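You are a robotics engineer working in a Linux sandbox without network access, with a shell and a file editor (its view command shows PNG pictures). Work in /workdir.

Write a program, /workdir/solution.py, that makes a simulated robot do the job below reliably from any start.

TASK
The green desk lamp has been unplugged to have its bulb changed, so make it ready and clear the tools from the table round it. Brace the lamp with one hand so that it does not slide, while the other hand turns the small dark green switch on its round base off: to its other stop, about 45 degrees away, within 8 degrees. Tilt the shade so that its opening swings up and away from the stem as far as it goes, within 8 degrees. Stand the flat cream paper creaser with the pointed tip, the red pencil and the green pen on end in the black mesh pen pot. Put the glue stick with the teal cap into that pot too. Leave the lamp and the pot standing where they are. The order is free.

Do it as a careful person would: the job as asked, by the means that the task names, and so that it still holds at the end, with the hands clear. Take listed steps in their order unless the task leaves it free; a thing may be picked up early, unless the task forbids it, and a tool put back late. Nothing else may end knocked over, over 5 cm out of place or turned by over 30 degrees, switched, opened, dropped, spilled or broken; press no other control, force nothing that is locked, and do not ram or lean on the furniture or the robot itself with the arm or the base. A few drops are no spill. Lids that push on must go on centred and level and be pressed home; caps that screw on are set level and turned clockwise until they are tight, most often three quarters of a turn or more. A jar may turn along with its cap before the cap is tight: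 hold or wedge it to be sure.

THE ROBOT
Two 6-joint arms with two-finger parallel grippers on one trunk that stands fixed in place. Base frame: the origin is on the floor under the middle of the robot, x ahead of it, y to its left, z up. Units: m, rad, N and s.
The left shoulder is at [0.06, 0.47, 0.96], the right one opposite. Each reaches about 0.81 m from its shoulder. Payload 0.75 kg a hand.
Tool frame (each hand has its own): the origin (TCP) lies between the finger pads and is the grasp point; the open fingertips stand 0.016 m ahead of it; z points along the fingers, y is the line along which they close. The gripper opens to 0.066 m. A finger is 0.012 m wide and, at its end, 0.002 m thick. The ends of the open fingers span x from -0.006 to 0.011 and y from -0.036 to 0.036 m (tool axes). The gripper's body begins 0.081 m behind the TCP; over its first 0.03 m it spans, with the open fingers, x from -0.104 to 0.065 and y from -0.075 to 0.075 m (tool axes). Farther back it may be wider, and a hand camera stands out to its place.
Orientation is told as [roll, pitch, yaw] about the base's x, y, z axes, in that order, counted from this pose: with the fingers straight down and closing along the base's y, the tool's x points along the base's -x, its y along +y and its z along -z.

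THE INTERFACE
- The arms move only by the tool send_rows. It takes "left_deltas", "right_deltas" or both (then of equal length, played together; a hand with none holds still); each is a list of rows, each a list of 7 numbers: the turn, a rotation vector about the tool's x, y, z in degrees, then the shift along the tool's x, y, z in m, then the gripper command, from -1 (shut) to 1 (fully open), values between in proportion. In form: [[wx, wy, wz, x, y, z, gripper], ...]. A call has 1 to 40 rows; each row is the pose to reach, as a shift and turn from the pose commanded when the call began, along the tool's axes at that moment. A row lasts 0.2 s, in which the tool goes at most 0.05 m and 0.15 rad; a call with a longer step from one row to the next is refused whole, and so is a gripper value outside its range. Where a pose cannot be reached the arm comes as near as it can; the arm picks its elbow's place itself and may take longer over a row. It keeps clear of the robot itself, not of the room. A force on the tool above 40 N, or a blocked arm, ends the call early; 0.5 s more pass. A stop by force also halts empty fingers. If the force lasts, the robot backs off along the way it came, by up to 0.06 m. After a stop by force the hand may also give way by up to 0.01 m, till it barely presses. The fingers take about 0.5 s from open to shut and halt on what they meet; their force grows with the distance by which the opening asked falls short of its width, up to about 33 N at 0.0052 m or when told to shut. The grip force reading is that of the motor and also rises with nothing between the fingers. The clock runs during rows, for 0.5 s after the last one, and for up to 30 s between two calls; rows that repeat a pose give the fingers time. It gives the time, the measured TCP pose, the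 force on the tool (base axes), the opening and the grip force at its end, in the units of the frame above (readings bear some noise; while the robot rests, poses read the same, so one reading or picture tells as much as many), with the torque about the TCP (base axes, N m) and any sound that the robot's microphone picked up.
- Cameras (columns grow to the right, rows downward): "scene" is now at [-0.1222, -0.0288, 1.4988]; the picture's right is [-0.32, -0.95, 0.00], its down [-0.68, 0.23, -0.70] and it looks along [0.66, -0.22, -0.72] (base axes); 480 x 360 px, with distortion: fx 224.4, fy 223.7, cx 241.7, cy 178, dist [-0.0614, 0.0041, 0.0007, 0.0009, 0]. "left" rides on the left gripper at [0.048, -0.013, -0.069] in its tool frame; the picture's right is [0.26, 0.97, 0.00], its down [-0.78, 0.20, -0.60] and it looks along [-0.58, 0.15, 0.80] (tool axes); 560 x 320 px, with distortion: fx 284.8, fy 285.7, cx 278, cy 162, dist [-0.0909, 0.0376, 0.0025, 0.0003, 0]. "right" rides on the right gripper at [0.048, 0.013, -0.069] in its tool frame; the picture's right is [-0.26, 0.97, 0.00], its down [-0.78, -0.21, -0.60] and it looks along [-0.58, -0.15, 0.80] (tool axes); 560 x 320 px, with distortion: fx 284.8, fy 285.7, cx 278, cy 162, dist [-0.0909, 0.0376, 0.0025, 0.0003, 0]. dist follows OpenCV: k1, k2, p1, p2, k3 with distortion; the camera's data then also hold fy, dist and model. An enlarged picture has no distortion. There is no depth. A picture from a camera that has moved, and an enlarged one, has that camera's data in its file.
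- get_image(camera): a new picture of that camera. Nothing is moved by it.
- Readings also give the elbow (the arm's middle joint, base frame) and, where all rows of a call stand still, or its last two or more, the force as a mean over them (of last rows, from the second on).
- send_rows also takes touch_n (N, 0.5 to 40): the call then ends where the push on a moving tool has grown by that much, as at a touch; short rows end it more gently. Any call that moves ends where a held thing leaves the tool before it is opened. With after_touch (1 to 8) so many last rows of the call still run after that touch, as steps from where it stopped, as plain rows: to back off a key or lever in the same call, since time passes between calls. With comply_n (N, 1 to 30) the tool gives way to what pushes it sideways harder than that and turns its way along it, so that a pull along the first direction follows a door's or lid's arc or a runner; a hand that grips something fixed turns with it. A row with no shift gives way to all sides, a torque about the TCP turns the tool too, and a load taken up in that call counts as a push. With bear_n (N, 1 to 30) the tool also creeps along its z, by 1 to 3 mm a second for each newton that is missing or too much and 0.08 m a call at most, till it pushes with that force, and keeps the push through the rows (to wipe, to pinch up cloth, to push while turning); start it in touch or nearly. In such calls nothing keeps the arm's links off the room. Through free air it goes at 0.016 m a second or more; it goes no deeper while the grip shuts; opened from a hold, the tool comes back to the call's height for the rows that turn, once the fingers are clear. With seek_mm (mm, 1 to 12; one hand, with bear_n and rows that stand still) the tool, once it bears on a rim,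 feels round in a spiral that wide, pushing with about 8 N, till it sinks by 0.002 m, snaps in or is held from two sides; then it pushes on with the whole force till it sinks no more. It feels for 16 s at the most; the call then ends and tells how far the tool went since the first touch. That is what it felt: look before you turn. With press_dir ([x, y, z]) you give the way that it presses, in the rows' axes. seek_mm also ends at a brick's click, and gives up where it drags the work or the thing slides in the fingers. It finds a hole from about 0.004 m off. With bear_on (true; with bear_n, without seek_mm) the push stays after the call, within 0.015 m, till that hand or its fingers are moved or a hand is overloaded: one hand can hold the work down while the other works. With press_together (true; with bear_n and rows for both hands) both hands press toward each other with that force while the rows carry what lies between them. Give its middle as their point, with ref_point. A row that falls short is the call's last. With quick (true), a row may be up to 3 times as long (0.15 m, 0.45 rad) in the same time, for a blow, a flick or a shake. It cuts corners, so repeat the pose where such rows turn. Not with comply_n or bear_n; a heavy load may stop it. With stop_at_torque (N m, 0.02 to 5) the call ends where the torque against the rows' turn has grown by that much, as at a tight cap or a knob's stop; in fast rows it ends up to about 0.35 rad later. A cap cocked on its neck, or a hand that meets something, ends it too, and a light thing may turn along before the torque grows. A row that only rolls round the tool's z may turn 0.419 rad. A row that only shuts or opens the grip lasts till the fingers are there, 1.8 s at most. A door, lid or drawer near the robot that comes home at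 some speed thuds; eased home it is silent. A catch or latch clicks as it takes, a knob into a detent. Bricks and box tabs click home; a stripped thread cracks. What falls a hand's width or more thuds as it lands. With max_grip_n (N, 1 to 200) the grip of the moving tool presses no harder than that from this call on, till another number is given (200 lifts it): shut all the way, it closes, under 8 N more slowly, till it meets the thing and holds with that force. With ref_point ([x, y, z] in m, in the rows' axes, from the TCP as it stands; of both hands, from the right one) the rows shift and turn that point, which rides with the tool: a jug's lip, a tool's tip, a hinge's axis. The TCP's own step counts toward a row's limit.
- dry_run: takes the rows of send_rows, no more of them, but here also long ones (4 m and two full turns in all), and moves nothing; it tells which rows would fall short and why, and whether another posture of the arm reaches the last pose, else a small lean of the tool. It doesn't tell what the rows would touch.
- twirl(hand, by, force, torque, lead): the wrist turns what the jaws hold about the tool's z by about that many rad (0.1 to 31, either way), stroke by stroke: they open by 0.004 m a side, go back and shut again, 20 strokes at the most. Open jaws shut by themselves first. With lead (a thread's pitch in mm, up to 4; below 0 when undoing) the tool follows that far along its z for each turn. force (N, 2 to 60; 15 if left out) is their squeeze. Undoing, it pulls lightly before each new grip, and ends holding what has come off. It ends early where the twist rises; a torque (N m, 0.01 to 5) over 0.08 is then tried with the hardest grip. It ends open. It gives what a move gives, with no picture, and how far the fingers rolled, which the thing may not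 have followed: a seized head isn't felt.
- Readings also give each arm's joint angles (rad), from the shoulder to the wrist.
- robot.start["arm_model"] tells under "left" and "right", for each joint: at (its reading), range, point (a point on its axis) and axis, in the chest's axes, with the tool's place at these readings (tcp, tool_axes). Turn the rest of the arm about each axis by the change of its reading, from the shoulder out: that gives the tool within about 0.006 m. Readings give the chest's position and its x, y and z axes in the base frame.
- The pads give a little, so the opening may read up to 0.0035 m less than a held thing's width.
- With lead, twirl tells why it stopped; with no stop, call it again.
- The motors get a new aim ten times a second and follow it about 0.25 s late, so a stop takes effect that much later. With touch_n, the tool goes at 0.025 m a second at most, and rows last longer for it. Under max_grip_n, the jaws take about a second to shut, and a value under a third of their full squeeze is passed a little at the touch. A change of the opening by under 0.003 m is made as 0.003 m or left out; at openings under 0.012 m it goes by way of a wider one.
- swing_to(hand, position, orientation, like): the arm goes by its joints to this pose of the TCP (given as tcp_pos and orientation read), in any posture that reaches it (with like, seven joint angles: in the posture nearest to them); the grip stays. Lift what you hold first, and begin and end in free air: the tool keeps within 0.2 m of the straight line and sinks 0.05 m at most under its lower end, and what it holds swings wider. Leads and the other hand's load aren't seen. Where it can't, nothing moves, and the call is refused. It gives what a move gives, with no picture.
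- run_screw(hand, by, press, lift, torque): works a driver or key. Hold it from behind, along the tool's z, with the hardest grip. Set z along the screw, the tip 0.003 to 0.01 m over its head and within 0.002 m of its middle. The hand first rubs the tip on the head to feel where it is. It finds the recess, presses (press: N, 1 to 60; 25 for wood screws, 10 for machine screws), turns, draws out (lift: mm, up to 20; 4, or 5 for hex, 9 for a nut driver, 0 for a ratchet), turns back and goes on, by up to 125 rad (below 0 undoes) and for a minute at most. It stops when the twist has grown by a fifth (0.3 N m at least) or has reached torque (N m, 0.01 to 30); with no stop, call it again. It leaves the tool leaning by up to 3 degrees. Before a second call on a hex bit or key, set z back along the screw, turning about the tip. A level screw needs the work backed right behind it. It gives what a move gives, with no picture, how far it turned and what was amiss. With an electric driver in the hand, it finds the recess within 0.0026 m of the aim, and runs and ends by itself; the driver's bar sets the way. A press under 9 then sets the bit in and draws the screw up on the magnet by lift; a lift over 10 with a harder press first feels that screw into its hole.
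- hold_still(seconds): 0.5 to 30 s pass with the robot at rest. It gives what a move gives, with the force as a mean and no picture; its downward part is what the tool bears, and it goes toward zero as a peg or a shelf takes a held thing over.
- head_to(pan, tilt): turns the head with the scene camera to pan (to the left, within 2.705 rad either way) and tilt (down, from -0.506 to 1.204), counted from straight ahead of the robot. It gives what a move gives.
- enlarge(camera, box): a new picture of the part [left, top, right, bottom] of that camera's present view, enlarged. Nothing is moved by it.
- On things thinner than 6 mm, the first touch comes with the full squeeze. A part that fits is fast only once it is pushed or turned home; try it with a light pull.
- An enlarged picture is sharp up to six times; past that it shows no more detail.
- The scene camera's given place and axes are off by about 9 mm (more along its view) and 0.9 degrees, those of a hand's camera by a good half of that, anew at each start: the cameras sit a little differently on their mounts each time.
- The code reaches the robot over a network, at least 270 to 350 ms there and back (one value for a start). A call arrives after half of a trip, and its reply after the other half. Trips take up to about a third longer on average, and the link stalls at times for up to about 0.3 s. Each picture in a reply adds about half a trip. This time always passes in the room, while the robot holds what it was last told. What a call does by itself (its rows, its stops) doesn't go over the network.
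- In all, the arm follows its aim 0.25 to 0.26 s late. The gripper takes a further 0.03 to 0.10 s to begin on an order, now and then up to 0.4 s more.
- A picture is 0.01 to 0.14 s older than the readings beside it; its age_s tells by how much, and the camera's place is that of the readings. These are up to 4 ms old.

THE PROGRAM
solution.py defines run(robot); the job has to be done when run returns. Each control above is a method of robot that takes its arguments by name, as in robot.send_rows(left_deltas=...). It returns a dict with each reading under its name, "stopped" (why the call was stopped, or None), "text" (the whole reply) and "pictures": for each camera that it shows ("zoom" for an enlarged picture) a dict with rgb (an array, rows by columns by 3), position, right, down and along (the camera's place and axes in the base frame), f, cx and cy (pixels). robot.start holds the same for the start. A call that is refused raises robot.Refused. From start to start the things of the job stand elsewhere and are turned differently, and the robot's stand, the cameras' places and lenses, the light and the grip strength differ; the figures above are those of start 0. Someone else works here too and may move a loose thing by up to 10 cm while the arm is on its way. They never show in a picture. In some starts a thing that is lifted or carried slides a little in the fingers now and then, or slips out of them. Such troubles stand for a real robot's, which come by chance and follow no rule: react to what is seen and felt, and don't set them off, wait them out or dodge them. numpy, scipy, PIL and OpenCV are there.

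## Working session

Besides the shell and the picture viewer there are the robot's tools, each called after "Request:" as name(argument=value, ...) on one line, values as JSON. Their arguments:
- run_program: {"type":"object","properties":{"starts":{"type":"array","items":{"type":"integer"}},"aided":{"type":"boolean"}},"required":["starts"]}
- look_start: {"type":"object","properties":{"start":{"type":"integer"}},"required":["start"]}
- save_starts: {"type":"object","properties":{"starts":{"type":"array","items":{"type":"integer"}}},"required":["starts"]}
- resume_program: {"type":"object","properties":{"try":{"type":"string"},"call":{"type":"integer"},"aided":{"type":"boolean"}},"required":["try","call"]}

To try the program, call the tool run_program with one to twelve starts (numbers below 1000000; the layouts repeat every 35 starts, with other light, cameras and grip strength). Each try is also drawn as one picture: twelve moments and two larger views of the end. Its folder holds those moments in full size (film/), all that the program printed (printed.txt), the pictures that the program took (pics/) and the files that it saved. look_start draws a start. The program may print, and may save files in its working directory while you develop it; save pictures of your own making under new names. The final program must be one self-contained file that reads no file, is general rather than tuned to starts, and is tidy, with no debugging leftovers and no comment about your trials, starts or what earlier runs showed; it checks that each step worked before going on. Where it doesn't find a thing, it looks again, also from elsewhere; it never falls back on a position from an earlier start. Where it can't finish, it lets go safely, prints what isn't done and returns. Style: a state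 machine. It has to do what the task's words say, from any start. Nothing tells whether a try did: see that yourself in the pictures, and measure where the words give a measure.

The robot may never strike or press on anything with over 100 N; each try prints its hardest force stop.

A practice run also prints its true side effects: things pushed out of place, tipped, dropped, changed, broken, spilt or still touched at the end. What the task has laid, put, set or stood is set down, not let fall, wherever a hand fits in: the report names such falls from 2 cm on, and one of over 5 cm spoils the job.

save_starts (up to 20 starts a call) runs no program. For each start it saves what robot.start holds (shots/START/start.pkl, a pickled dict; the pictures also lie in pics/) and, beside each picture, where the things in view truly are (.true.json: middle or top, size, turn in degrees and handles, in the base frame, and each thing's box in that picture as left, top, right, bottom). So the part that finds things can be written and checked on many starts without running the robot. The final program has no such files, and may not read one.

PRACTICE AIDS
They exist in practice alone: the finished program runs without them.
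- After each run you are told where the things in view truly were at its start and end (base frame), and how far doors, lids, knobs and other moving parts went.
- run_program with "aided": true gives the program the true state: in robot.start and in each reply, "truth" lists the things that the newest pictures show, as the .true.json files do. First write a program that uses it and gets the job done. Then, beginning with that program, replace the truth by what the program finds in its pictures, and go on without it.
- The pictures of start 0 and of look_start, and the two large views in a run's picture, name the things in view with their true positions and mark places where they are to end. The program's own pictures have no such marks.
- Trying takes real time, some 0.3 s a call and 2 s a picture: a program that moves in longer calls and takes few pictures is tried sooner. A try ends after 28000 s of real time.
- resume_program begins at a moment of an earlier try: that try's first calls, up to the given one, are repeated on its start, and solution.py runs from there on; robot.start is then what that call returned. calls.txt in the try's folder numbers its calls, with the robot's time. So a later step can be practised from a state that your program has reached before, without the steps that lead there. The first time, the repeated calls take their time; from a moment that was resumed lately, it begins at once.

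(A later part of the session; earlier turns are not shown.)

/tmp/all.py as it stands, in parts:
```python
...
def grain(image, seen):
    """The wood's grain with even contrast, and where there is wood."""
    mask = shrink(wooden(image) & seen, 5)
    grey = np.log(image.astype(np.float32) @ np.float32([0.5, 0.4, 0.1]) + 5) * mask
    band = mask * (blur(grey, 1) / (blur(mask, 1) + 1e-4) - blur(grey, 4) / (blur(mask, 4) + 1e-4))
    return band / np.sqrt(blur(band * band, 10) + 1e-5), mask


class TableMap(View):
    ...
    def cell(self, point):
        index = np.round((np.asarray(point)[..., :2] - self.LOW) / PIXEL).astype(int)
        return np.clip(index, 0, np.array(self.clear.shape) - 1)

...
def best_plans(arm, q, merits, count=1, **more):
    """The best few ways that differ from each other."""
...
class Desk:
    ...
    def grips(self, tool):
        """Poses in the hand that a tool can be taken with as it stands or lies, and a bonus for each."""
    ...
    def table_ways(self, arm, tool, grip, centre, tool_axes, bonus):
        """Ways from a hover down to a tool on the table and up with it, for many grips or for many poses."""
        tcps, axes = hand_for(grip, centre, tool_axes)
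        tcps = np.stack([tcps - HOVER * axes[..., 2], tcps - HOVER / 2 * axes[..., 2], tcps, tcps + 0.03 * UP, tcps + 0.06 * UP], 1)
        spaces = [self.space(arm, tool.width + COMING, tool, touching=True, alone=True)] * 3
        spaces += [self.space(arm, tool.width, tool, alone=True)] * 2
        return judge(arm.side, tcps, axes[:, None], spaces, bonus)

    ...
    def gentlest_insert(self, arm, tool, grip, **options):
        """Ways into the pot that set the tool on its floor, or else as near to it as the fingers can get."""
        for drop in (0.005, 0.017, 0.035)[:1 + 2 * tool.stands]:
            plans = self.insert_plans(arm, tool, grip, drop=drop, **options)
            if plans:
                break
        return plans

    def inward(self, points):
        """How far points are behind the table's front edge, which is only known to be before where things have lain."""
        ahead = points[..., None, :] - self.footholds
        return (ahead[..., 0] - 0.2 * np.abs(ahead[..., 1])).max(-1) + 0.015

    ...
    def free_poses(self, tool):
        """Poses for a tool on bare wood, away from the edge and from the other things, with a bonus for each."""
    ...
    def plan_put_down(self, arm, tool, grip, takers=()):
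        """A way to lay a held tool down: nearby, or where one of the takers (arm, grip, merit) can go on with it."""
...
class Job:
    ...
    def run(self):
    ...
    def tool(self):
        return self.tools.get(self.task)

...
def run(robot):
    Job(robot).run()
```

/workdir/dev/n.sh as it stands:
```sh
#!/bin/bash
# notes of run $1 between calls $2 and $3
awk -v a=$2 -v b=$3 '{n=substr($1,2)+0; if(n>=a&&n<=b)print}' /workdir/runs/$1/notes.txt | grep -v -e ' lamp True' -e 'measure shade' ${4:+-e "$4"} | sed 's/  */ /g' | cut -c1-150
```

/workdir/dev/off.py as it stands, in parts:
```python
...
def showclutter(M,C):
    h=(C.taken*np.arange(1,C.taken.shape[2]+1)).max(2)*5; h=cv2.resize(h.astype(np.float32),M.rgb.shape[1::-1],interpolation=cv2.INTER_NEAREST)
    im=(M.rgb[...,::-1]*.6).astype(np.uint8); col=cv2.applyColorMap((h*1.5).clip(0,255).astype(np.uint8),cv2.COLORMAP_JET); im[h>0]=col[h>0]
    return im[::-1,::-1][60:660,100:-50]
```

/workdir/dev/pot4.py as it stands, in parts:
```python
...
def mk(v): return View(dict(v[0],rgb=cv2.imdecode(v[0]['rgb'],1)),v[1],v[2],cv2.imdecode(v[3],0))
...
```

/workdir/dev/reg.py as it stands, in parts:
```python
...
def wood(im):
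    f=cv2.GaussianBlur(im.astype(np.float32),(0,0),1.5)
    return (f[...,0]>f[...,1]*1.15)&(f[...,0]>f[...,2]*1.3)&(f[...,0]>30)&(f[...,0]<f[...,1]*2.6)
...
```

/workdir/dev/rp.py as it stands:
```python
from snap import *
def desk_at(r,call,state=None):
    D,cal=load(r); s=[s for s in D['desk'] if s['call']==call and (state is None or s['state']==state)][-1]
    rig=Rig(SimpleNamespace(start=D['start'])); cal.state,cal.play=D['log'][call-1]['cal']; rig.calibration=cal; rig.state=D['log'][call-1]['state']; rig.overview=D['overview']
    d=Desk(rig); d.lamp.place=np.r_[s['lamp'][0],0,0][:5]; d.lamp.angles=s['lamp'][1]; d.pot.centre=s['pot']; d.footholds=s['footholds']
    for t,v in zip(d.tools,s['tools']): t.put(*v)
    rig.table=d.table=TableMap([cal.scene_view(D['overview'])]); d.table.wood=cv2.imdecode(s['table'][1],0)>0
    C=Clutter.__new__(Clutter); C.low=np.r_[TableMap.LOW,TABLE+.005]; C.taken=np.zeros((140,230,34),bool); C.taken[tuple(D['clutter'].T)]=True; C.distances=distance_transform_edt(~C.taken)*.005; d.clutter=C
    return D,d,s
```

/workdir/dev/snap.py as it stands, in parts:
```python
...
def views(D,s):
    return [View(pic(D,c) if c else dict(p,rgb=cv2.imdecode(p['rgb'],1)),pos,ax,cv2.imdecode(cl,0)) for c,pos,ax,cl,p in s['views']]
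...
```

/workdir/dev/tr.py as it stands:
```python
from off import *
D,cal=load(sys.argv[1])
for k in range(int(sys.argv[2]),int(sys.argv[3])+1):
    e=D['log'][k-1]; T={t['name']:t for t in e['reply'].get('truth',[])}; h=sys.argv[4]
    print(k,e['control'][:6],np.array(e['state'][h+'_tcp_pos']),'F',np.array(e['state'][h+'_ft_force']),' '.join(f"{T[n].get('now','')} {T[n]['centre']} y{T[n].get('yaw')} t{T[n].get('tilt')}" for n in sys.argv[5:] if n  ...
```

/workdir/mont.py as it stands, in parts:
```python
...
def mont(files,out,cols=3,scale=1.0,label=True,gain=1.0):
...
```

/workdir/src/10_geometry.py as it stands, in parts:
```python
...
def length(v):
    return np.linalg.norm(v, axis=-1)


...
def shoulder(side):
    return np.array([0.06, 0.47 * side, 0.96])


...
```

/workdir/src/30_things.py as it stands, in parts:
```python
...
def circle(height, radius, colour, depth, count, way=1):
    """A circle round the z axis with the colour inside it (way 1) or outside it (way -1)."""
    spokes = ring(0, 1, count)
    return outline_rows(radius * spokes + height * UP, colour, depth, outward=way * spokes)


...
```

Request:
run_program(starts=[31,32,11,15,26,27], aided=true)

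```text
start 31: the program ran to its end; ended at 1008 s after 359 calls; force stops 0; side effects: none; picture: runs/017_start31/film.png
truly, at the start (base frame, m): green desk lamp middle [0.425, -0.015, 0.939], turned 179.0 degrees; lamp shade middle [0.406, 0.023, 1.063], turned to 0.1 degrees (shut -35.0, open 20.0); bone folder middle [0.293, -0.256, 0.752], turned 65.0 degrees; pen pot middle [0.463, 0.152, 0.799], turned 88.0 degrees; pencil middle [0.36, 0.238, 0.754], turned 62.0 degrees; pen middle [0.303, 0.115, 0.755], turned -160.0 degrees; glue stick middle [0.394, -0.216, 0.798], turned -139.0 degrees
truly, at the end (base frame, m): green desk lamp middle [0.425, -0.015, 0.939], turned 178.0 degrees; lamp switch middle [0.501, 0.008, 0.782], turned to -0.0 degrees (shut 0.0, open 45.0); lamp shade middle [0.408, 0.052, 1.095], turned to -34.5 degrees (shut -35.0, open 20.0); bone folder middle [0.476, 0.161, 0.828], turned 173.0 degrees; pen pot middle [0.463, 0.152, 0.799], turned 88.0 degrees; pencil middle [0.469, 0.129, 0.829], turned -124.0 degrees; pen middle [0.466, 0.142, 0.813], turned -123.0 degrees; glue stick middle [0.442, 0.142, 0.802], turned -96.0 degrees
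truly, parts that move: lamp shade turns from -35 (shut) to 20 (open) degrees: 0.1 at the start, -35 to 0.7 on the way, -34.5 at the end; lamp switch turns from 0 (shut) to 45 (open) degrees: 45 at the start, 0 to 45 on the way, -0 at the end; glue gun switch slides from 0 (shut) to 7 (open) mm: 0 at the start, 0 to 0 on the way, 0 at the end
Setback in reach: there is no way to get the glue stick into the pot.
Setback in reach: there is no way to get the glue stick into the pot.
Setback in take: the left arm was stopped: stopped in row 7 (left hand): the held thing left the tool; the commanded pose is now the measured one.
The job is done.

start 32: the program ran to its end; ended at 749 s after 252 calls; force stops 0; side effects: none; picture: runs/017_start32/film.png
truly, at the start (base frame, m): green desk lamp middle [0.48, -0.03, 0.939], turned -90.0 degrees; lamp switch middle [0.462, 0.039, 0.79], turned to 45.0 degrees (shut 0.0, open 45.0); lamp shade middle [0.442, -0.05, 1.063], turned to 0.1 degrees (shut -35.0, open 20.0); bone folder middle [0.465, -0.234, 0.752], turned 102.0 degrees; pen pot middle [0.387, 0.228, 0.799], turned 81.0 degrees; pencil middle [0.396, 0.128, 0.754], turned 180.0 degrees; pen middle [0.309, -0.026, 0.755], turned -179.0 degrees; glue stick middle [0.259, -0.141, 0.798], turned -79.0 degrees
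truly, at the end (base frame, m): green desk lamp middle [0.479, -0.031, 0.939], turned -91.0 degrees; lamp switch middle [0.454, 0.045, 0.782], turned to -0.0 degrees (shut 0.0, open 45.0); lamp shade middle [0.412, -0.049, 1.095], turned to -34.4 degrees (shut -35.0, open 20.0); bone folder middle [0.365, 0.236, 0.839], turned -12.0 degrees; pen pot middle [0.387, 0.227, 0.799], turned 81.0 degrees; pencil middle [0.4, 0.205, 0.831], turned -113.0 degrees; pen middle [0.391, 0.22, 0.813], turned -100.0 degrees; glue stick middle [0.373, 0.209, 0.802], turned 150.0 degrees
truly, parts that move: lamp switch turns from 0 (shut) to 45 (open) degrees: 45 at the start, 0 to 45 on the way, -0 at the end; lamp shade turns from -35 (shut) to 20 (open) degrees: 0.1 at the start, -35 to 0.5 on the way, -34.4 at the end
The job is done.

start 11: the program ran to its end; ended at 852 s after 314 calls; force stops 0; side effects: none; picture: runs/017_start11/film.png
truly, at the start (base frame, m): green desk lamp middle [0.463, -0.016, 0.939], turned 175.0 degrees; lamp shade middle [0.447, 0.023, 1.063], turned to 0.1 degrees (shut -35.0, open 20.0); bone folder middle [0.373, -0.237, 0.752], turned 31.0 degrees; pen pot middle [0.412, 0.349, 0.799], turned -161.0 degrees; pencil middle [0.341, 0.234, 0.754], turned 179.0 degrees; pen middle [0.264, 0.135, 0.755], turned 112.0 degrees; glue stick middle [0.25, -0.076, 0.798], turned 72.0 degrees
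truly, at the end (base frame, m): green desk lamp middle [0.461, -0.015, 0.939], turned 174.0 degrees; lamp switch middle [0.538, 0.003, 0.782], turned to -0.0 degrees (shut 0.0, open 45.0); lamp shade middle [0.449, 0.054, 1.095], turned to -34.7 degrees (shut -35.0, open 20.0); bone folder middle [0.42, 0.332, 0.827], turned 130.0 degrees; pen pot middle [0.412, 0.349, 0.799], turned -161.0 degrees; pencil middle [0.389, 0.359, 0.83], turned 105.0 degrees; pen middle [0.403, 0.342, 0.814], turned 100.0 degrees; glue stick middle [0.416, 0.372, 0.802], turned 37.0 degrees
truly, parts that move: lamp shade turns from -35 (shut) to 20 (open) degrees: 0.1 at the start, -35 to 0.8 on the way, -34.7 at the end; lamp switch turns from 0 (shut) to 45 (open) degrees: 45 at the start, 0 to 45 on the way, -0 at the end; glue gun trigger slides from 0 (shut) to 12 (open) mm: -0 at the start, -0 to -0 on the way, -0 at the end; glue gun switch slides from 0 (shut) to 7 (open) mm: 0 at the start, 0 to 0 on the way, 0 at the end
Setback in reach: there is no way to get the glue stick into the pot.
Setback in reach: there is no way to get the glue stick into the pot.
The job is done.

start 15: the program ran to its end; ended at 876 s after 328 calls; force stops 1, the hardest at 40 N; side effects: none; picture: runs/017_start15/film.png
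truly, at the start (base frame, m): green desk lamp middle [0.412, -0.003, 0.941], turned 105.0 degrees; lamp switch middle [0.444, -0.066, 0.791], turned to 45.0 degrees (shut 0.0, open 45.0); lamp shade middle [0.444, 0.026, 1.062], turned to 1.9 degrees (shut -35.0, open 20.0); bone folder middle [0.376, -0.281, 0.752], turned 20.0 degrees; pen pot middle [0.395, 0.288, 0.799], turned -170.0 degrees; pencil middle [0.327, 0.385, 0.754], turned -11.0 degrees; pen middle [0.25, 0.035, 0.755], turned -101.0 degrees; glue stick middle [0.252, -0.078, 0.798], turned -43.0 degrees
truly, at the end (base frame, m): green desk lamp middle [0.412, 0.001, 0.941], turned 108.0 degrees; lamp switch middle [0.456, -0.063, 0.783], turned to -0.0 degrees (shut 0.0, open 45.0); lamp shade middle [0.473, 0.042, 1.095], turned to -34.3 degrees (shut -35.0, open 20.0); bone folder middle [0.407, 0.287, 0.828], turned 152.0 degrees; pen pot middle [0.395, 0.288, 0.799], turned -170.0 degrees; pencil middle [0.415, 0.284, 0.827], turned 124.0 degrees; pen middle [0.403, 0.284, 0.814], turned 120.0 degrees; glue stick middle [0.387, 0.269, 0.802], turned -142.0 degrees
truly, parts that move: lamp switch turns from 0 (shut) to 45 (open) degrees: 45 at the start, 0 to 45 on the way, -0 at the end; lamp shade turns from -35 (shut) to 20 (open) degrees: 1.9 at the start, -35 to 2.6 on the way, -34.3 at the end; glue gun trigger slides from 0 (shut) to 12 (open) mm: -0 at the start, -0 to -0 on the way, -0 at the end
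Setback in push: the lamp has been moved.
Setback in reach: there is no way to get the paper creaser into the pot.
Setback in reach: there is no way to get the paper creaser into the pot.
Setback in reach: there is no way to get the paper creaser into the pot.
Setback in take: the left arm was stopped: stopped in row 1 (left hand): the force on the tool passed its limit at 40 N (the readings are from after the stop); the commanded pose is now the measured one.
The job is done.

start 26: the program ran to its end; ended at 755 s after 260 calls; force stops 0; side effects: none; picture: runs/017_start26/film.png
truly, at the start (base frame, m): green desk lamp middle [0.567, -0.13, 0.939], turned 16.0 degrees; lamp switch middle [0.506, -0.166, 0.79], turned to 45.0 degrees (shut 0.0, open 45.0); lamp shade middle [0.597, -0.161, 1.063], turned to 0.1 degrees (shut -35.0, open 20.0); bone folder middle [0.505, -0.337, 0.752], turned 18.0 degrees; pen pot middle [0.531, 0.043, 0.799], turned -18.0 degrees; pencil middle [0.388, 0.251, 0.754], turned 98.0 degrees; pen middle [0.373, -0.06, 0.755], turned -35.0 degrees; glue stick middle [0.375, -0.175, 0.798], turned 180.0 degrees
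truly, at the end (base frame, m): green desk lamp middle [0.568, -0.13, 0.939], turned 22.0 degrees; lamp switch middle [0.508, -0.181, 0.782], turned to -0.0 degrees (shut 0.0, open 45.0); lamp shade middle [0.611, -0.184, 1.095], turned to -34.7 degrees (shut -35.0, open 20.0); bone folder middle [0.54, 0.064, 0.828], turned -168.0 degrees; pen pot middle [0.531, 0.043, 0.799], turned -18.0 degrees; pencil middle [0.55, 0.028, 0.836], turned 92.0 degrees; pen middle [0.524, 0.023, 0.817], turned 149.0 degrees; glue stick middle [0.532, 0.038, 0.803], turned 124.0 degrees
truly, parts that move: lamp switch turns from 0 (shut) to 45 (open) degrees: 45 at the start, 0 to 45 on the way, -0 at the end; lamp shade turns from -35 (shut) to 20 (open) degrees: 0.1 at the start, -35 to 0.7 on the way, -34.7 at the end; glue gun trigger slides from 0 (shut) to 12 (open) mm: -0 at the start, -0 to -0 on the way, -0 at the end; glue gun switch slides from 0 (shut) to 7 (open) mm: 0 at the start, 0 to 0 on the way, 0 at the end
The job is done.

start 27: the program ran to its end; ended at 813 s after 293 calls; force stops 0; side effects: none; picture: runs/017_start27/film.png
truly, at the start (base frame, m): green desk lamp middle [0.534, -0.059, 0.939], turned -96.0 degrees; lamp shade middle [0.494, -0.075, 1.063], turned to 0.0 degrees (shut -35.0, open 20.0); bone folder middle [0.497, -0.311, 0.752], turned -107.0 degrees; pen pot middle [0.382, 0.305, 0.799], turned -95.0 degrees; pencil middle [0.449, 0.122, 0.754], turned 158.0 degrees; pen middle [0.314, -0.01, 0.755], turned -102.0 degrees; glue stick middle [0.404, -0.042, 0.798], turned -130.0 degrees
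truly, at the end (base frame, m): green desk lamp middle [0.533, -0.059, 0.939], turned -96.0 degrees; lamp switch middle [0.516, 0.018, 0.782], turned to -0.0 degrees (shut 0.0, open 45.0); lamp shade middle [0.465, -0.071, 1.095], turned to -34.5 degrees (shut -35.0, open 20.0); bone folder middle [0.396, 0.287, 0.829], turned -177.0 degrees; pen pot middle [0.382, 0.305, 0.799], turned -95.0 degrees; pencil middle [0.376, 0.289, 0.825], turned 100.0 degrees; pen middle [0.388, 0.301, 0.812], turned -168.0 degrees; glue stick middle [0.391, 0.32, 0.803], turned -30.0 degrees
truly, parts that move: lamp shade turns from -35 (shut) to 20 (open) degrees: 0 at the start, -35 to 0.6 on the way, -34.5 at the end; lamp switch turns from 0 (shut) to 45 (open) degrees: 45 at the start, 0 to 45 on the way, -0 at the end; glue gun trigger slides from 0 (shut) to 12 (open) mm: -0 at the start, -0 to -0 on the way, -0 at the end
Setback in put_down: the right arm was stopped: stopped in row 11 (right hand): the held thing left the tool; the commanded pose is now the measured one.
The job is done.
```

```bash
cd /workdir/dev; for s in 31 11 15; do echo "--- $s"; grep -e '==' -e '!!' -e fixture -e grasp -e 'table glue' ../runs/017_start$s/notes.txt | grep -v -e choose -e review -e release -e check_ -e recover | sed 's/  */ /g; s/ cpu.*//' | cut -c1-120 | awk 'BEGIN{ORS="; "}{print}' | cut -c1-3500; echo; done
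```

```text
--- 31
#0 == calibrate None t0; #17 table glue stick c0.80 s1.00 [397,-222,798] [0. 0. 1.] T[394,-216,798] y-139 t0; #38 table glue stick c0.79 s1.00 [395,-213,798] [0. 0. 1.] T[394,-216,798] y-139 t0; #38 == reach glue stick t96; #38 grasp r az67 t15 1.42 relay [-6,0,43]; #42 == take glue stick t133; #48 fixture 4.18 [415,-250,798]; #57 table glue stick c0.35 s1.00 [411,-200,762] [1. 0.01 0. ] T[419,-204,763] y-90 t90; #57 == search glue stick t171; #65 table glue stick c0.36 s1.00 [411,-200,762] [1. 0.01 0. ] T[419,-204,763] y-90 t90; #67 table glue stick c0.46 s0.53 [765,-336,762] [0.24 0.97 0. ] T[419,-204,763] y-90 t90; #69 table glue stick c0.21 s0.92 [577,-262,798] [ 0. -0. 1.] T[419,-204,763] y-90 t90; #74 table glue stick c0.59 s0.87 [421,-201,762] [ 1. -0. 0.] T[419,-204,763] y-90 t90; #75 == reach glue stick t223; #75 !! there is no way to get the glue stick into the pot; #80 table glue stick c0.36 s1.00 [413,-200,762] [1. 0.01 0. ] T[419,-204,763] y-90 t90; #80 == reach glue stick t228; #80 !! there is no way to get the glue stick into the pot; #85 table glue stick c0.36 s1.00 [413,-200,762] [1. 0.01 0. ] T[419,-204,763] y-90 t90; #85 == brace switch t238; #92 == push switch t265; #115 table glue stick c0.37 s1.00 [416,-199,762] [1. 0.02 0. ] T[419,-204,763] y-90 t90; #115 == brace shade t328; #123 == push shade t359; #147 table glue stick c0.33 s1.00 [424,-199,762] [1. 0.03 0. ] T[419,-204,763] y-90 t90; #147 == reach pen t427; #147 grasp l az-65 t0 5.40 [50,0,11]; #152 == take pen t446; #158 !! the left arm was stopped: stopped in row 7 (left hand): the held thing left the tool; the commanded pose is now ; #166 table glue stick c0.33 s1.00 [424,-199,762] [1. 0.03 0. ] T[419,-204,763] y-90 t90; #166 == reach pen t476; #166 grasp l az19 t15 5.47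 [-41,0,24]; #170 == take pen t492; #176 == aim pen t504; #179 == insert pen t518; #195 table glue stick c0.33 s1.00 [423,-199,762] [1. 0.02 0. ] T[419,-204,763] y-90 t90; #195 == reach paper creaser t549; #195 grasp r az-150 t0 2.00 relay [-41,0,14]; #199 == take paper creaser t565; #206 == put_down paper creaser t582; #219 table glue stick c0.34 s1.00 [423,-199,762] [1. 0.02 0. ] T[419,-204,763] y-90 t90; #219 == reach paper creaser t617; #219 grasp l az-80 t15 4.68 [-39,0,26]; #224 == take paper creaser t641; #230 == aim paper creaser t654; #233 == insert paper creaser t666; #250 table glue stick c0.32 s1.00 [423,-200,762] [1. 0.02 0. ] T[419,-204,763] y-90 t90; #250 == reach pencil t706; #250 grasp l az-118 t15 4.07 [-52,0,28]; #254 == take pencil t724; #263 == aim pencil t744; #267 == insert pencil t760; #283 table glue stick c0.32 s1.00 [423,-200,762] [1. 0.03 0. ] T[419,-204,763] y-90 t90; #283 == search glue stick t789; #291 table glue stick c0.32 s1.00 [423,-200,762] [1. 0.03 0. ] T[419,-204,763] y-90 t90; #293 table glue stick c0.23 s0.82 [749,-307,762] [ 0.49 -0.87 0. ] T[419,-204,763] y-90 t90; #295 table glue stick c0.22 s1.00 [582,-262,798] [ 0. -0. 1.] T[419,-204,763] y-90 t90; #301 table glue stick c0.58 s0.95 [421,-202,762] [1. 0.01 0. ] T[419,-204,763] y-90 t90; #302 == reach glue stick t846; #302 grasp r az-179 t15 -2.06 relay [-32,0,19]; #307 == take glue stick t862; #314 == put_down glue stick t876; #328 table glue stick c0.82 s1.00 [289,103,762] [-0.49 -0.87 0. ] T[289,102,763] y150 t90; #328 == reach glue stick t915; #328 grasp l az130 t0 2.07 [40,0,9]; #333 == take glue stick t942; #339 == aim glue stick t954; #342 == insert glue stick t966; #359 table glue stick c0.6

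--- 11
#0 == calibrate None t0; #17 table glue stick c0.94 s1.00 [253,-97,798] [0. 0. 1.] T[250,-76,798] y72 t0; #39 table glue stick c0.95 s1.00 [243,-77,798] [ 0. -0. 1.] T[250,-76,798] y72 t0; #39 == reach glue stick t103; #39 grasp l az-68 t15 3.63 [13,0,43]; #44 == take glue stick t137; #54 fixture 3.32 [390,175,798]; #63 table glue stick c0.77 s1.00 [440,82,762] [0.93 0.36 0. ] T[446,83,763] y-69 t90; #63 == reach glue stick t184; #63 !! there is no way to get the glue stick into the pot; #68 table glue stick c0.77 s1.00 [440,82,762] [0.93 0.36 0. ] T[446,83,763] y-69 t90; #68 == reach glue stick t191; #68 !! there is no way to get the glue stick into the pot; #73 table glue stick c0.77 s1.00 [440,82,762] [0.93 0.36 0. ] T[446,83,763] y-69 t90; #73 == brace switch t199; #81 == push switch t226; #103 table glue stick c0.75 s1.00 [436,93,762] [0.94 0.35 0. ] T[442,95,763] y111 t90; #103 == brace shade t283; #109 == push shade t307; #134 table glue stick c0.75 s1.00 [435,92,762] [0.93 0.36 0. ] T[442,95,763] y111 t90; #134 == reach pen t375; #134 grasp l az112 t15 5.72 [50,0,25]; #138 == take pen t392; #146 == aim pen t408; #150 == insert pen t423; #167 table glue stick c0.75 s1.00 [436,92,762] [0.94 0.35 0. ] T[442,95,763] y111 t90; #167 == reach paper creaser t456; #167 grasp r az-147 t0 3.13 relay [-56,0,14]; #171 == take paper creaser t472; #178 == put_down paper creaser t488; #190 table glue stick c0.74 s1.00 [436,92,762] [0.94 0.35 0. ] T[442,95,763] y111 t90; #190 == reach paper creaser t518; #190 grasp l az-81 t30 5.07 [-33,0,37]; #195 == take paper creaser t536; #204 == aim paper creaser t555; #211 == insert paper creaser t576; #228 table glue stick c0.76 s1.00 [437,92,762] [0.94 0.35 0. ] T[442,95,763] y111 t90; #228 == reach pencil t617; #228 grasp l az-51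 t0 4.33 [-54,0,12]; #232 == take pencil t633; #239 == aim pencil t648; #243 == insert pencil t665; #259 table glue stick c0.75 s1.00 [437,92,762] [0.94 0.35 0. ] T[442,95,763] y111 t90; #259 == reach glue stick t703; #259 grasp l az21 t30 -3.74 relay [35,0,-7]; #263 == take glue stick t724; #271 == put_down glue stick t741; #285 table glue stick c0.76 s1.00 [343,199,762] [-0.93 -0.36 0. ] T[350,201,763] y-69 t90; #285 == reach glue stick t778; #285 grasp l az21 t15 2.59 [-32,0,19]; #289 == take glue stick t792; #295 == aim glue stick t804; #298 == insert glue stick t816; #314 table glue stick c0.53 s2.00 [410,370,798] [0. 0. 1.] T[416,372,802] y37 t0; #314 == report glue stick t848; 

--- 15
#0 == calibrate None t0; #17 table glue stick c0.91 s1.00 [262,-69,798] [ 0. -0. 1.] T[252,-78,798] y-43 t0; #36 table glue stick c0.97 s1.00 [253,-75,798] [ 0. -0. 1.] T[252,-78,798] y-43 t0; #36 == reach glue stick t83; #36 grasp l az-7 t15 3.24 [13,0,43]; #40 == take glue stick t116; #47 fixture 2.84 [465,150,798]; #57 table glue stick c0.78 s1.00 [438,147,762] [-1. -0.07 0. ] T[440,144,763] y93 t90; #57 == reach glue stick t163; #57 grasp l az4 t30 4.17 [35,0,29]; #62 == take glue stick t181; #70 == aim glue stick t198; #73 == insert glue stick t210; #89 table glue stick c0.59 s2.00 [383,274,798] [0. 0. 1.] T[387,269,802] y-142 t0; #89 == brace switch t245; #96 == push switch t273; #100 !! the lamp has been moved; #109 == brace switch t307; #116 == push switch t333; #141 == brace shade t396; #148 == push shade t424; #173 == reach pen t493; #173 grasp l az-101 t15 5.26 [50,0,25]; #177 == take pen t508; #184 == aim pen t523; #188 == insert pen t537; #206 table glue stick c0.53 s2.00 [383,274,798] [ 0. -0. 1.] T[387,269,802] y-142 t0; #206 == reach paper creaser t574; #206 !! there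 is no way to get the paper creaser into the pot; #211 == reach paper creaser t585; #211 !! there is no way to get the paper creaser into the pot; #216 == reach paper creaser t594; #216 !! there is no way to get the paper creaser into the pot; #221 == reach pencil t603; #221 grasp l az160 t0 4.36 [-38,0,12]; #225 == take pencil t616; #228 !! the left arm was stopped: stopped in row 1 (left hand): the force on the tool passed its limit at 40 N (the read; #237 == reach pencil t640; #237 grasp l az161 t0 4.36 [-38,0,12]; #241 == take pencil t654; #249 == aim pencil t673; #252 == insert pencil t683; #269 table glue stick c0.52 s2.00 [382,273,798] [ 0. -0. 1.] T[387,269,802] y-142 t0; #269 == reach paper creaser t716; #269 grasp r az-144 t0 -2.07 relay [46,0,14]; #273 == take paper creaser t733; #281 == put_down paper creaser t749; #293 == reach paper creaser t775; #293 grasp l az-40 t30 0.11 [-46,0,45]; #298 == take paper creaser t796; #307 == aim paper creaser t814; #311 == insert paper creaser t830; #328 table glue stick c0.49 s2.00 [382,271,798] [ 0. -0. 1.] T[387,269,802] y-142 t0; #328 == report paper creaser t871; 
```

```bash
cd /workdir/dev; ./n.sh 017_start15 89 101; grep ' lamp ' ../runs/017_start15/notes.txt | head -7 | sed 's/  */ /g'; ./n.sh 017_start15 221 229; python3 tr.py 017_start15 224 229 left pencil;  rm -f ../v/a.png; python3 -c "
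from rp import *
ims=[]
for r,call in (('017_start15',206),('017_start31',75),('017_start11',63)):
    D,d,s=desk_at(r,call,'reach')
    sn=[x for x in D['snap'] if x['kind']=='table' and x['call']<=call and x['views'][0][0] is None][-1]
    M=views(D,sn)[0]
    im=showclutter(M,d.clutter); raw=(255*(M.rgb[...,::-1]/255.)**.7).astype(np.uint8)[::-1,::-1][60:660,100:-50]
    ims+=[cv2.resize(x[150:,150:900],None,fx=.8,fy=.8,interpolation=cv2.INTER_AREA) for x in (raw,im)]
mont(ims,'/workdir/v/a.png',2)
"
```

```text
#89 table glue stick c0.59 s2.00 [383,274,798] [0. 0. 1.] T[387,269,802] y-142 t0
#89 inpot glue stick c0.62 s2.00 [383,275,802] [-0.01 -0.07 1. ] T[387,269,802] y-142 t0
#89 table pen c0.83 s1.00 [251,38,755] [-0.19 -0.98 0. ] T[250,35,755] y-101 t0
#89 table paper creaser c0.86 s1.00 [378,-277,752] [0.94 0.35 0. ] T[376,-281,752] y20 t0
#89 table pencil c0.96 s1.00 [324,387,754] [ 0.98 -0.19 0. ] T[327,385,754] y-11 t0
#89 == choose glue stick t245 cpu61 mb353
#89 == brace switch t245 cpu61 mb353
#89 push r az60 t60 2.18 [0. 0.] brace l az-24 t70 2.27 [407,1,834]
#90 l open 0.04 0.04
#91 l [361,20,856] miss [1,-2,3] F3 n3
#92 look 1 False [0,0,0]
#93 offset [-1,-1,1]
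#94 l [404,-2,835] miss [-2,-1,0] F4 n9
#95 l [406,-1,835] miss [1,1,0] F4 n2
#96 l open 0.00 0.01
#96 == push switch t273 cpu64 mb353
#97 r open 0.00 0.00
#98 r [409,-101,840] miss [2,2,4] F4 n2
#99 look -1 True [0,-1,-3]
#100 lamp False [409,1] 105.53 [-0.2 -0.1] T[412,-1,941] y105 t1
#100 !! the lamp has been moved
#100 == recover switch t282 cpu65 mb353
#101 == review switch t286 cpu65 mb353
#56 lamp True [409,1] 106.10 [0.1 0.6] T[412,-3,941] y105 t1
#87 lamp True [409,1] 106.05 [0. 0.1] T[412,-3,941] y105 t1
#93 lamp True [408,-1] 106.98 [-0. 0.] T[412,-3,941] y105 t1
#100 lamp False [409,1] 105.53 [-0.2 -0.1] T[412,-1,941] y105 t1
#100 !! the lamp has been moved
#108 lamp True [410,2] 105.41 [-0. -0.3] T[413,-3,941] y105 t1
#113 lamp True [407,0] 106.95 [-0.4 -0.4] T[413,-3,941] y105 t1
#221 table paper creaser c0.85 s1.00 [378,-276,752] [0.94 0.35 0. ] T[376,-281,752] y20 t0
#221 table pencil c0.96 s1.00 [324,387,754] [ 0.98 -0.19 0. ] T[327,385,754] y-11 t0
#221 == choose paper creaser t603 cpu111 mb353
#221 == reach pencil t603 cpu111 mb353
#221 grasp l az160 t0 4.36 [-38,0,12]
#222 l open 0.03 0.03
#223 l [287,395,821] miss [1,0,0] F2 n2
#224 look 1 True [-1,0,0]
#225 near pencil c0.95 s1.71 [324,387,754] [ 0.98 -0.2 0. ] [0,0,-1] T[327,385,754] y-11 t0
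#225 == take pencil t616 cpu114 mb353
#226 l [286,396,776] miss [0,1,0] F4 n9
#227 l [285,396,767] miss [-1,1,3] F22 n9
#228 STOPPED stopped in row 1 (left hand): the force on the tool passed its limit at 40 N (the readings are from after the stop); the commanded pose i
#228 !! the left arm was stopped: stopped in row 1 (left hand): the force on the tool passed its limit at 40 N (the readings are from after the stop);
#228 == recover pencil t626 cpu114 mb353
#229 == review pencil t628 cpu114 mb353
224 get_im [0.291 0.39  0.82 ] F [0.3 0.3 2.4]  [0.327, 0.385, 0.754] y-11.0 t0
225 enlarg [0.291 0.39  0.82 ] F [0.3 0.3 2.4]  [0.327, 0.385, 0.754] y-11.0 t0
226 send_r [0.29  0.392 0.776] F [-2.6  2.2 -2.1]  [0.327, 0.385, 0.754] y-11.0 t0
227 send_r [0.29  0.392 0.767] F [-8.1  3.6 20.6]  [0.327, 0.385, 0.754] y-11.0 t0
228 send_r [0.29  0.391 0.767] F [-2.6  2.5 -0.7]  [0.327, 0.385, 0.754] y-11.0 t0
229 hold_s [0.29  0.391 0.767] F [-2.2  2.1 -0.7]  [0.327, 0.385, 0.754] y-11.0 t0
```

View /workdir/v/a.png

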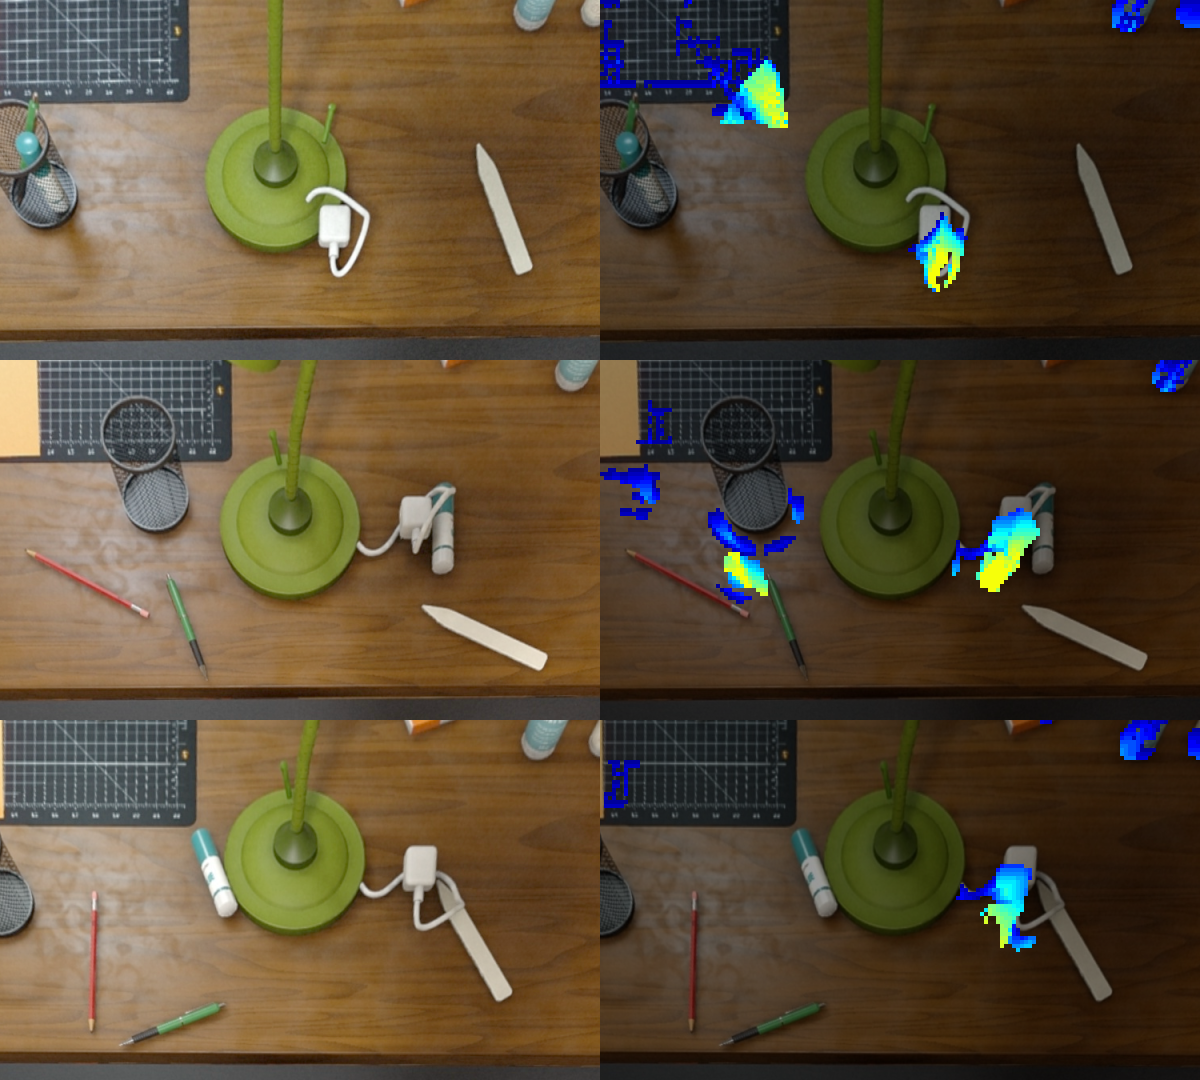

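```bash
cd /workdir/dev; cat > q1.py <<'EOF'
from rp import *
r,call=sys.argv[1],int(sys.argv[2])
D,d,s=desk_at(r,call,'reach'); tool=[t for t in d.tools if t.name==s['task']][0]
self=d
(gc,ga),bonus=d.grips(tool); grips=list(zip(gc,ga)); takers=[]; grasps=[]
np.set_printoptions(precision=1)
for arm in d.arms:
    worth=np.array([max([p.merit for p in d.gentlest_insert(arm,tool,g)],default=-np.inf) if length(d.pot.centre-shoulder(arm.side))<.85 else -np.inf for g in grips])
    q,m=d.table_ways(arm,tool,(gc,ga),tool.centre,tool.axes,bonus)
    print(arm.name,'worth\n',worth.reshape(len(tool.holds),-1),'\ngrasp\n',m.reshape(len(tool.holds),-1))
    grasps+=best_plans(arm,q,m,3,grip=grips)
    bt=[np.where(bonus==l,worth,-np.inf).argmax() for l in np.unique(bonus[np.isfinite(worth)])]
    takers+=[(arm,grips[k],worth[k]+bonus[k]) for k in bt]; print('takers',bt)
c,a,b=d.free_poses(tool); print('free',len(c),np.unique((c[:,:2]*1000).round(),axis=0)[:60].astype(int).tolist())
for t in takers:
    m=d.table_ways(t[0],tool,t[1],c,a,b)[1]; print('taker',t[0].name,t[2],np.isfinite(m).sum(),c[np.isfinite(m)][:,1].min(initial=9))
for g in grasps:
    m=d.table_ways(g.arm,tool,g.grip,c,a,b)[1]; print('giver',g.arm.name,g.merit,g.grip[0]*1000,np.isfinite(m).sum(),c[np.isfinite(m)][:,1].max(initial=-9),[p.merit for p in d.plan_put_down(g.arm,tool,g.grip,takers)])
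EOF
python3 q1.py 017_start15 206
```

```text
left worth
 [[-inf -inf -inf -inf -inf  0.4  1.2  0.9  1.2  1.2  1.3  1.3  1.3  1.5]
 [-inf -inf -inf -inf -inf  0.4  1.2  0.9  1.2  1.2  1.3  1.3  1.3  1.5]
 [ 1.5  1.3  1.3  1.3  1.2  1.2  0.9  0.9  0.4 -inf -inf -inf -inf -inf]] 
grasp
 [[-inf -inf -inf -inf -inf -inf -inf -inf -inf -inf -inf -inf -inf -inf]
 [-inf -inf -inf -inf -inf -inf -inf -inf -inf -inf -inf -inf -inf -inf]
 [-inf -inf -inf -inf -inf -inf -inf -inf -inf -inf -inf -inf -inf -inf]]
takers [np.int64(13), np.int64(11), np.int64(33), np.int64(20)]
right worth
 [[-inf -inf -inf -inf -inf -inf -inf -inf -inf -inf -inf -inf -inf -inf]
 [-inf -inf -inf -inf -inf -inf -inf -inf -inf -inf -inf -inf -inf -inf]
 [-inf -inf -inf -inf -inf -inf -inf -inf -inf -inf -inf -inf -inf -inf]] 
grasp
 [[-inf -inf  2.7 -inf  2.9 -inf  3.  -inf -inf -inf -inf -inf -inf -inf]
 [-inf -inf  2.7 -inf  2.9 -inf  3.  -inf -inf -inf -inf -inf -inf -inf]
 [-inf -inf  2.6 -inf  2.9 -inf  3.  -inf  2.6 -inf -inf -inf -inf -inf]]
takers []
free 1292 [[290, -225], [290, -200], [290, 150], [290, 175], [290, 225], [290, 250], [290, 275], [315, -350], [315, -325], [315, -300], [315, -275], [315, -250], [315, -225], [315, -200], [315, -175], [315, 225], [315, 250], [340, -350], [340, -325], [340, -300], [340, -275], [340, -250], [340, -225], [340, -200], [340, -175], [365, -350], [365, -325], [365, -300], [365, -275], [365, -250], [365, -225], [365, -200], [365, -175], [365, -150], [390, -375], [390, -350], [390, -325], [390, -300], [390, -275], [390, -250], [390, -225], [390, -200], [390, -175], [390, -150], [415, -400], [415, -375], [415, -350], [415, -325], [415, -300], [415, -275], [415, -250], [415, -225], [415, -200], [415, -175], [415, -150], [440, -400], [440, -375], [440, -350], [440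, -325], [440, -300]]
taker left 1.1228695178799986 0 9.0
taker left 1.0709911140850072 10 0.15000000000000047
taker left 1.0826866853192392 10 0.15000000000000047
taker left 1.2146864126556416 8 0.15000000000000047
giver right 3.0 [-56.5   0.   13.5] 1024 -0.09999999999999976 []
giver right 3.0 [45.5  0.  13.5] 1024 -0.09999999999999976 []
giver right 2.8691003061004254 [-40.9   0.    2.9] 1046 -0.12499999999999978 []
```

```bash
cd /workdir/dev; rm -f ../v/a.png; python3 -c "
from rp import *
ims=[]
for r,call in (('017_start15',206),('017_start15',269)):
    D,d,s=desk_at(r,call,'reach')
    sn=[x for x in D['snap'] if x['kind']=='table' and x['call']<=call and x['views'][0][0] is None][-1]
    M=views(D,sn)[0]
    raw=(255*(M.rgb[...,::-1]/255.)**.7).astype(np.uint8); im=raw.copy(); im[~d.table.wood]=im[~d.table.wood]*.5+[120,0,0]
    c,a,b=d.free_poses(d.tools[2])
    for p in d.table.cell(c): cv2.circle(im,(int(p[1]),int(p[0])),2,(0,255,255),-1)
    inw=d.inward(M.points if hasattr(M,'points') else d.table.points); im[np.abs(inw)<.001]=(0,0,255)
    ims+=[im[::-1,::-1][160:700,150:1050]]
    print(M.rgb[130,560:700:20])
mont(ims,'/workdir/v/a.png',1)
"
```

```text
[[120  85  45]
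 [119  84  41]
 [112  80  39]
 [132  97  64]
 [129  94  60]
 [132 101  70]
 [139 109  80]]
[[118  82  44]
 [120  85  42]
 [116  81  41]
 [132  99  66]
 [135 100  66]
 [135 104  73]
 [142 112  83]]
```

View /workdir/v/a.png

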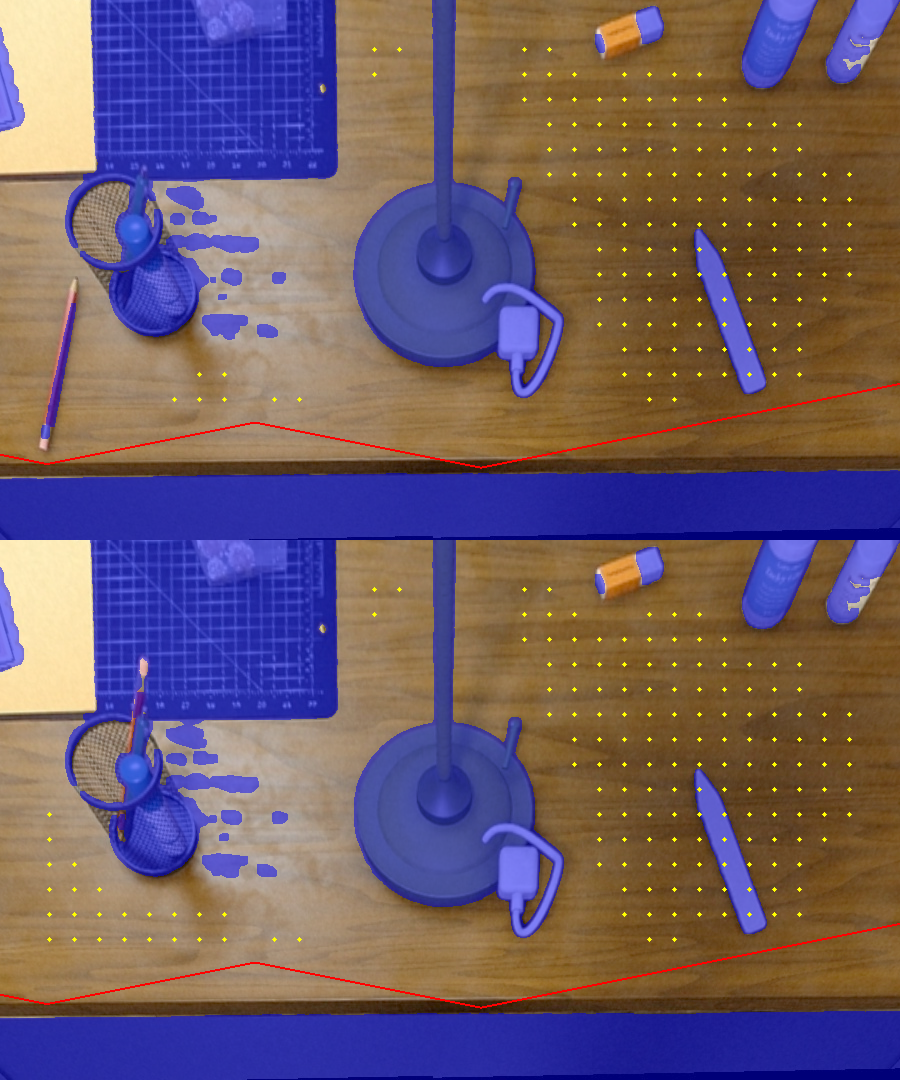

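```bash
cd /workdir/dev; rm -f ../v/a.png; cat > e7.py <<'EOF'
from pot4 import *
ims=[]
for r,call,kind,k,v,t in C:
    if k!=1: continue
    v=mk(v); wood=grain(v.rgb,v.clear>0)[1]
    cols=np.arange(150,950,10); run=cv2.erode(wood.astype(np.uint8),np.ones((5,5),np.uint8))[:250,cols]
    first=run.argmax(0); ok=run.any(0)
    a,b=cols[ok][:,None]-cols[ok][None],first[ok][:,None]-first[ok][None]; sl=np.median(b[a>0]/a[a>0]); ic=np.median(first[ok]-sl*cols[ok])
    im=(255*(v.rgb[...,::-1]/255.)**.6).astype(np.uint8)
    for c in cols[::2]: cv2.circle(im,(int(c),int(ic+sl*c+20)),2,(0,0,255),-1)
    lo=int(max(0,ic+sl*550-35)); im=im[lo:lo+90,100:1000][::-1,::-1].copy(); cv2.putText(im,'%s x%.0f s%.1f'%(r[9:],150+ic+sl*550,np.degrees(sl)),(3,20),0,.7,(0,255,255),2)
    ims.append(cv2.resize(im,(600,60),interpolation=cv2.INTER_AREA))
mont(ims,'/workdir/v/a.png',2)
EOF
python3 e7.py
```

```text
(no output)
```

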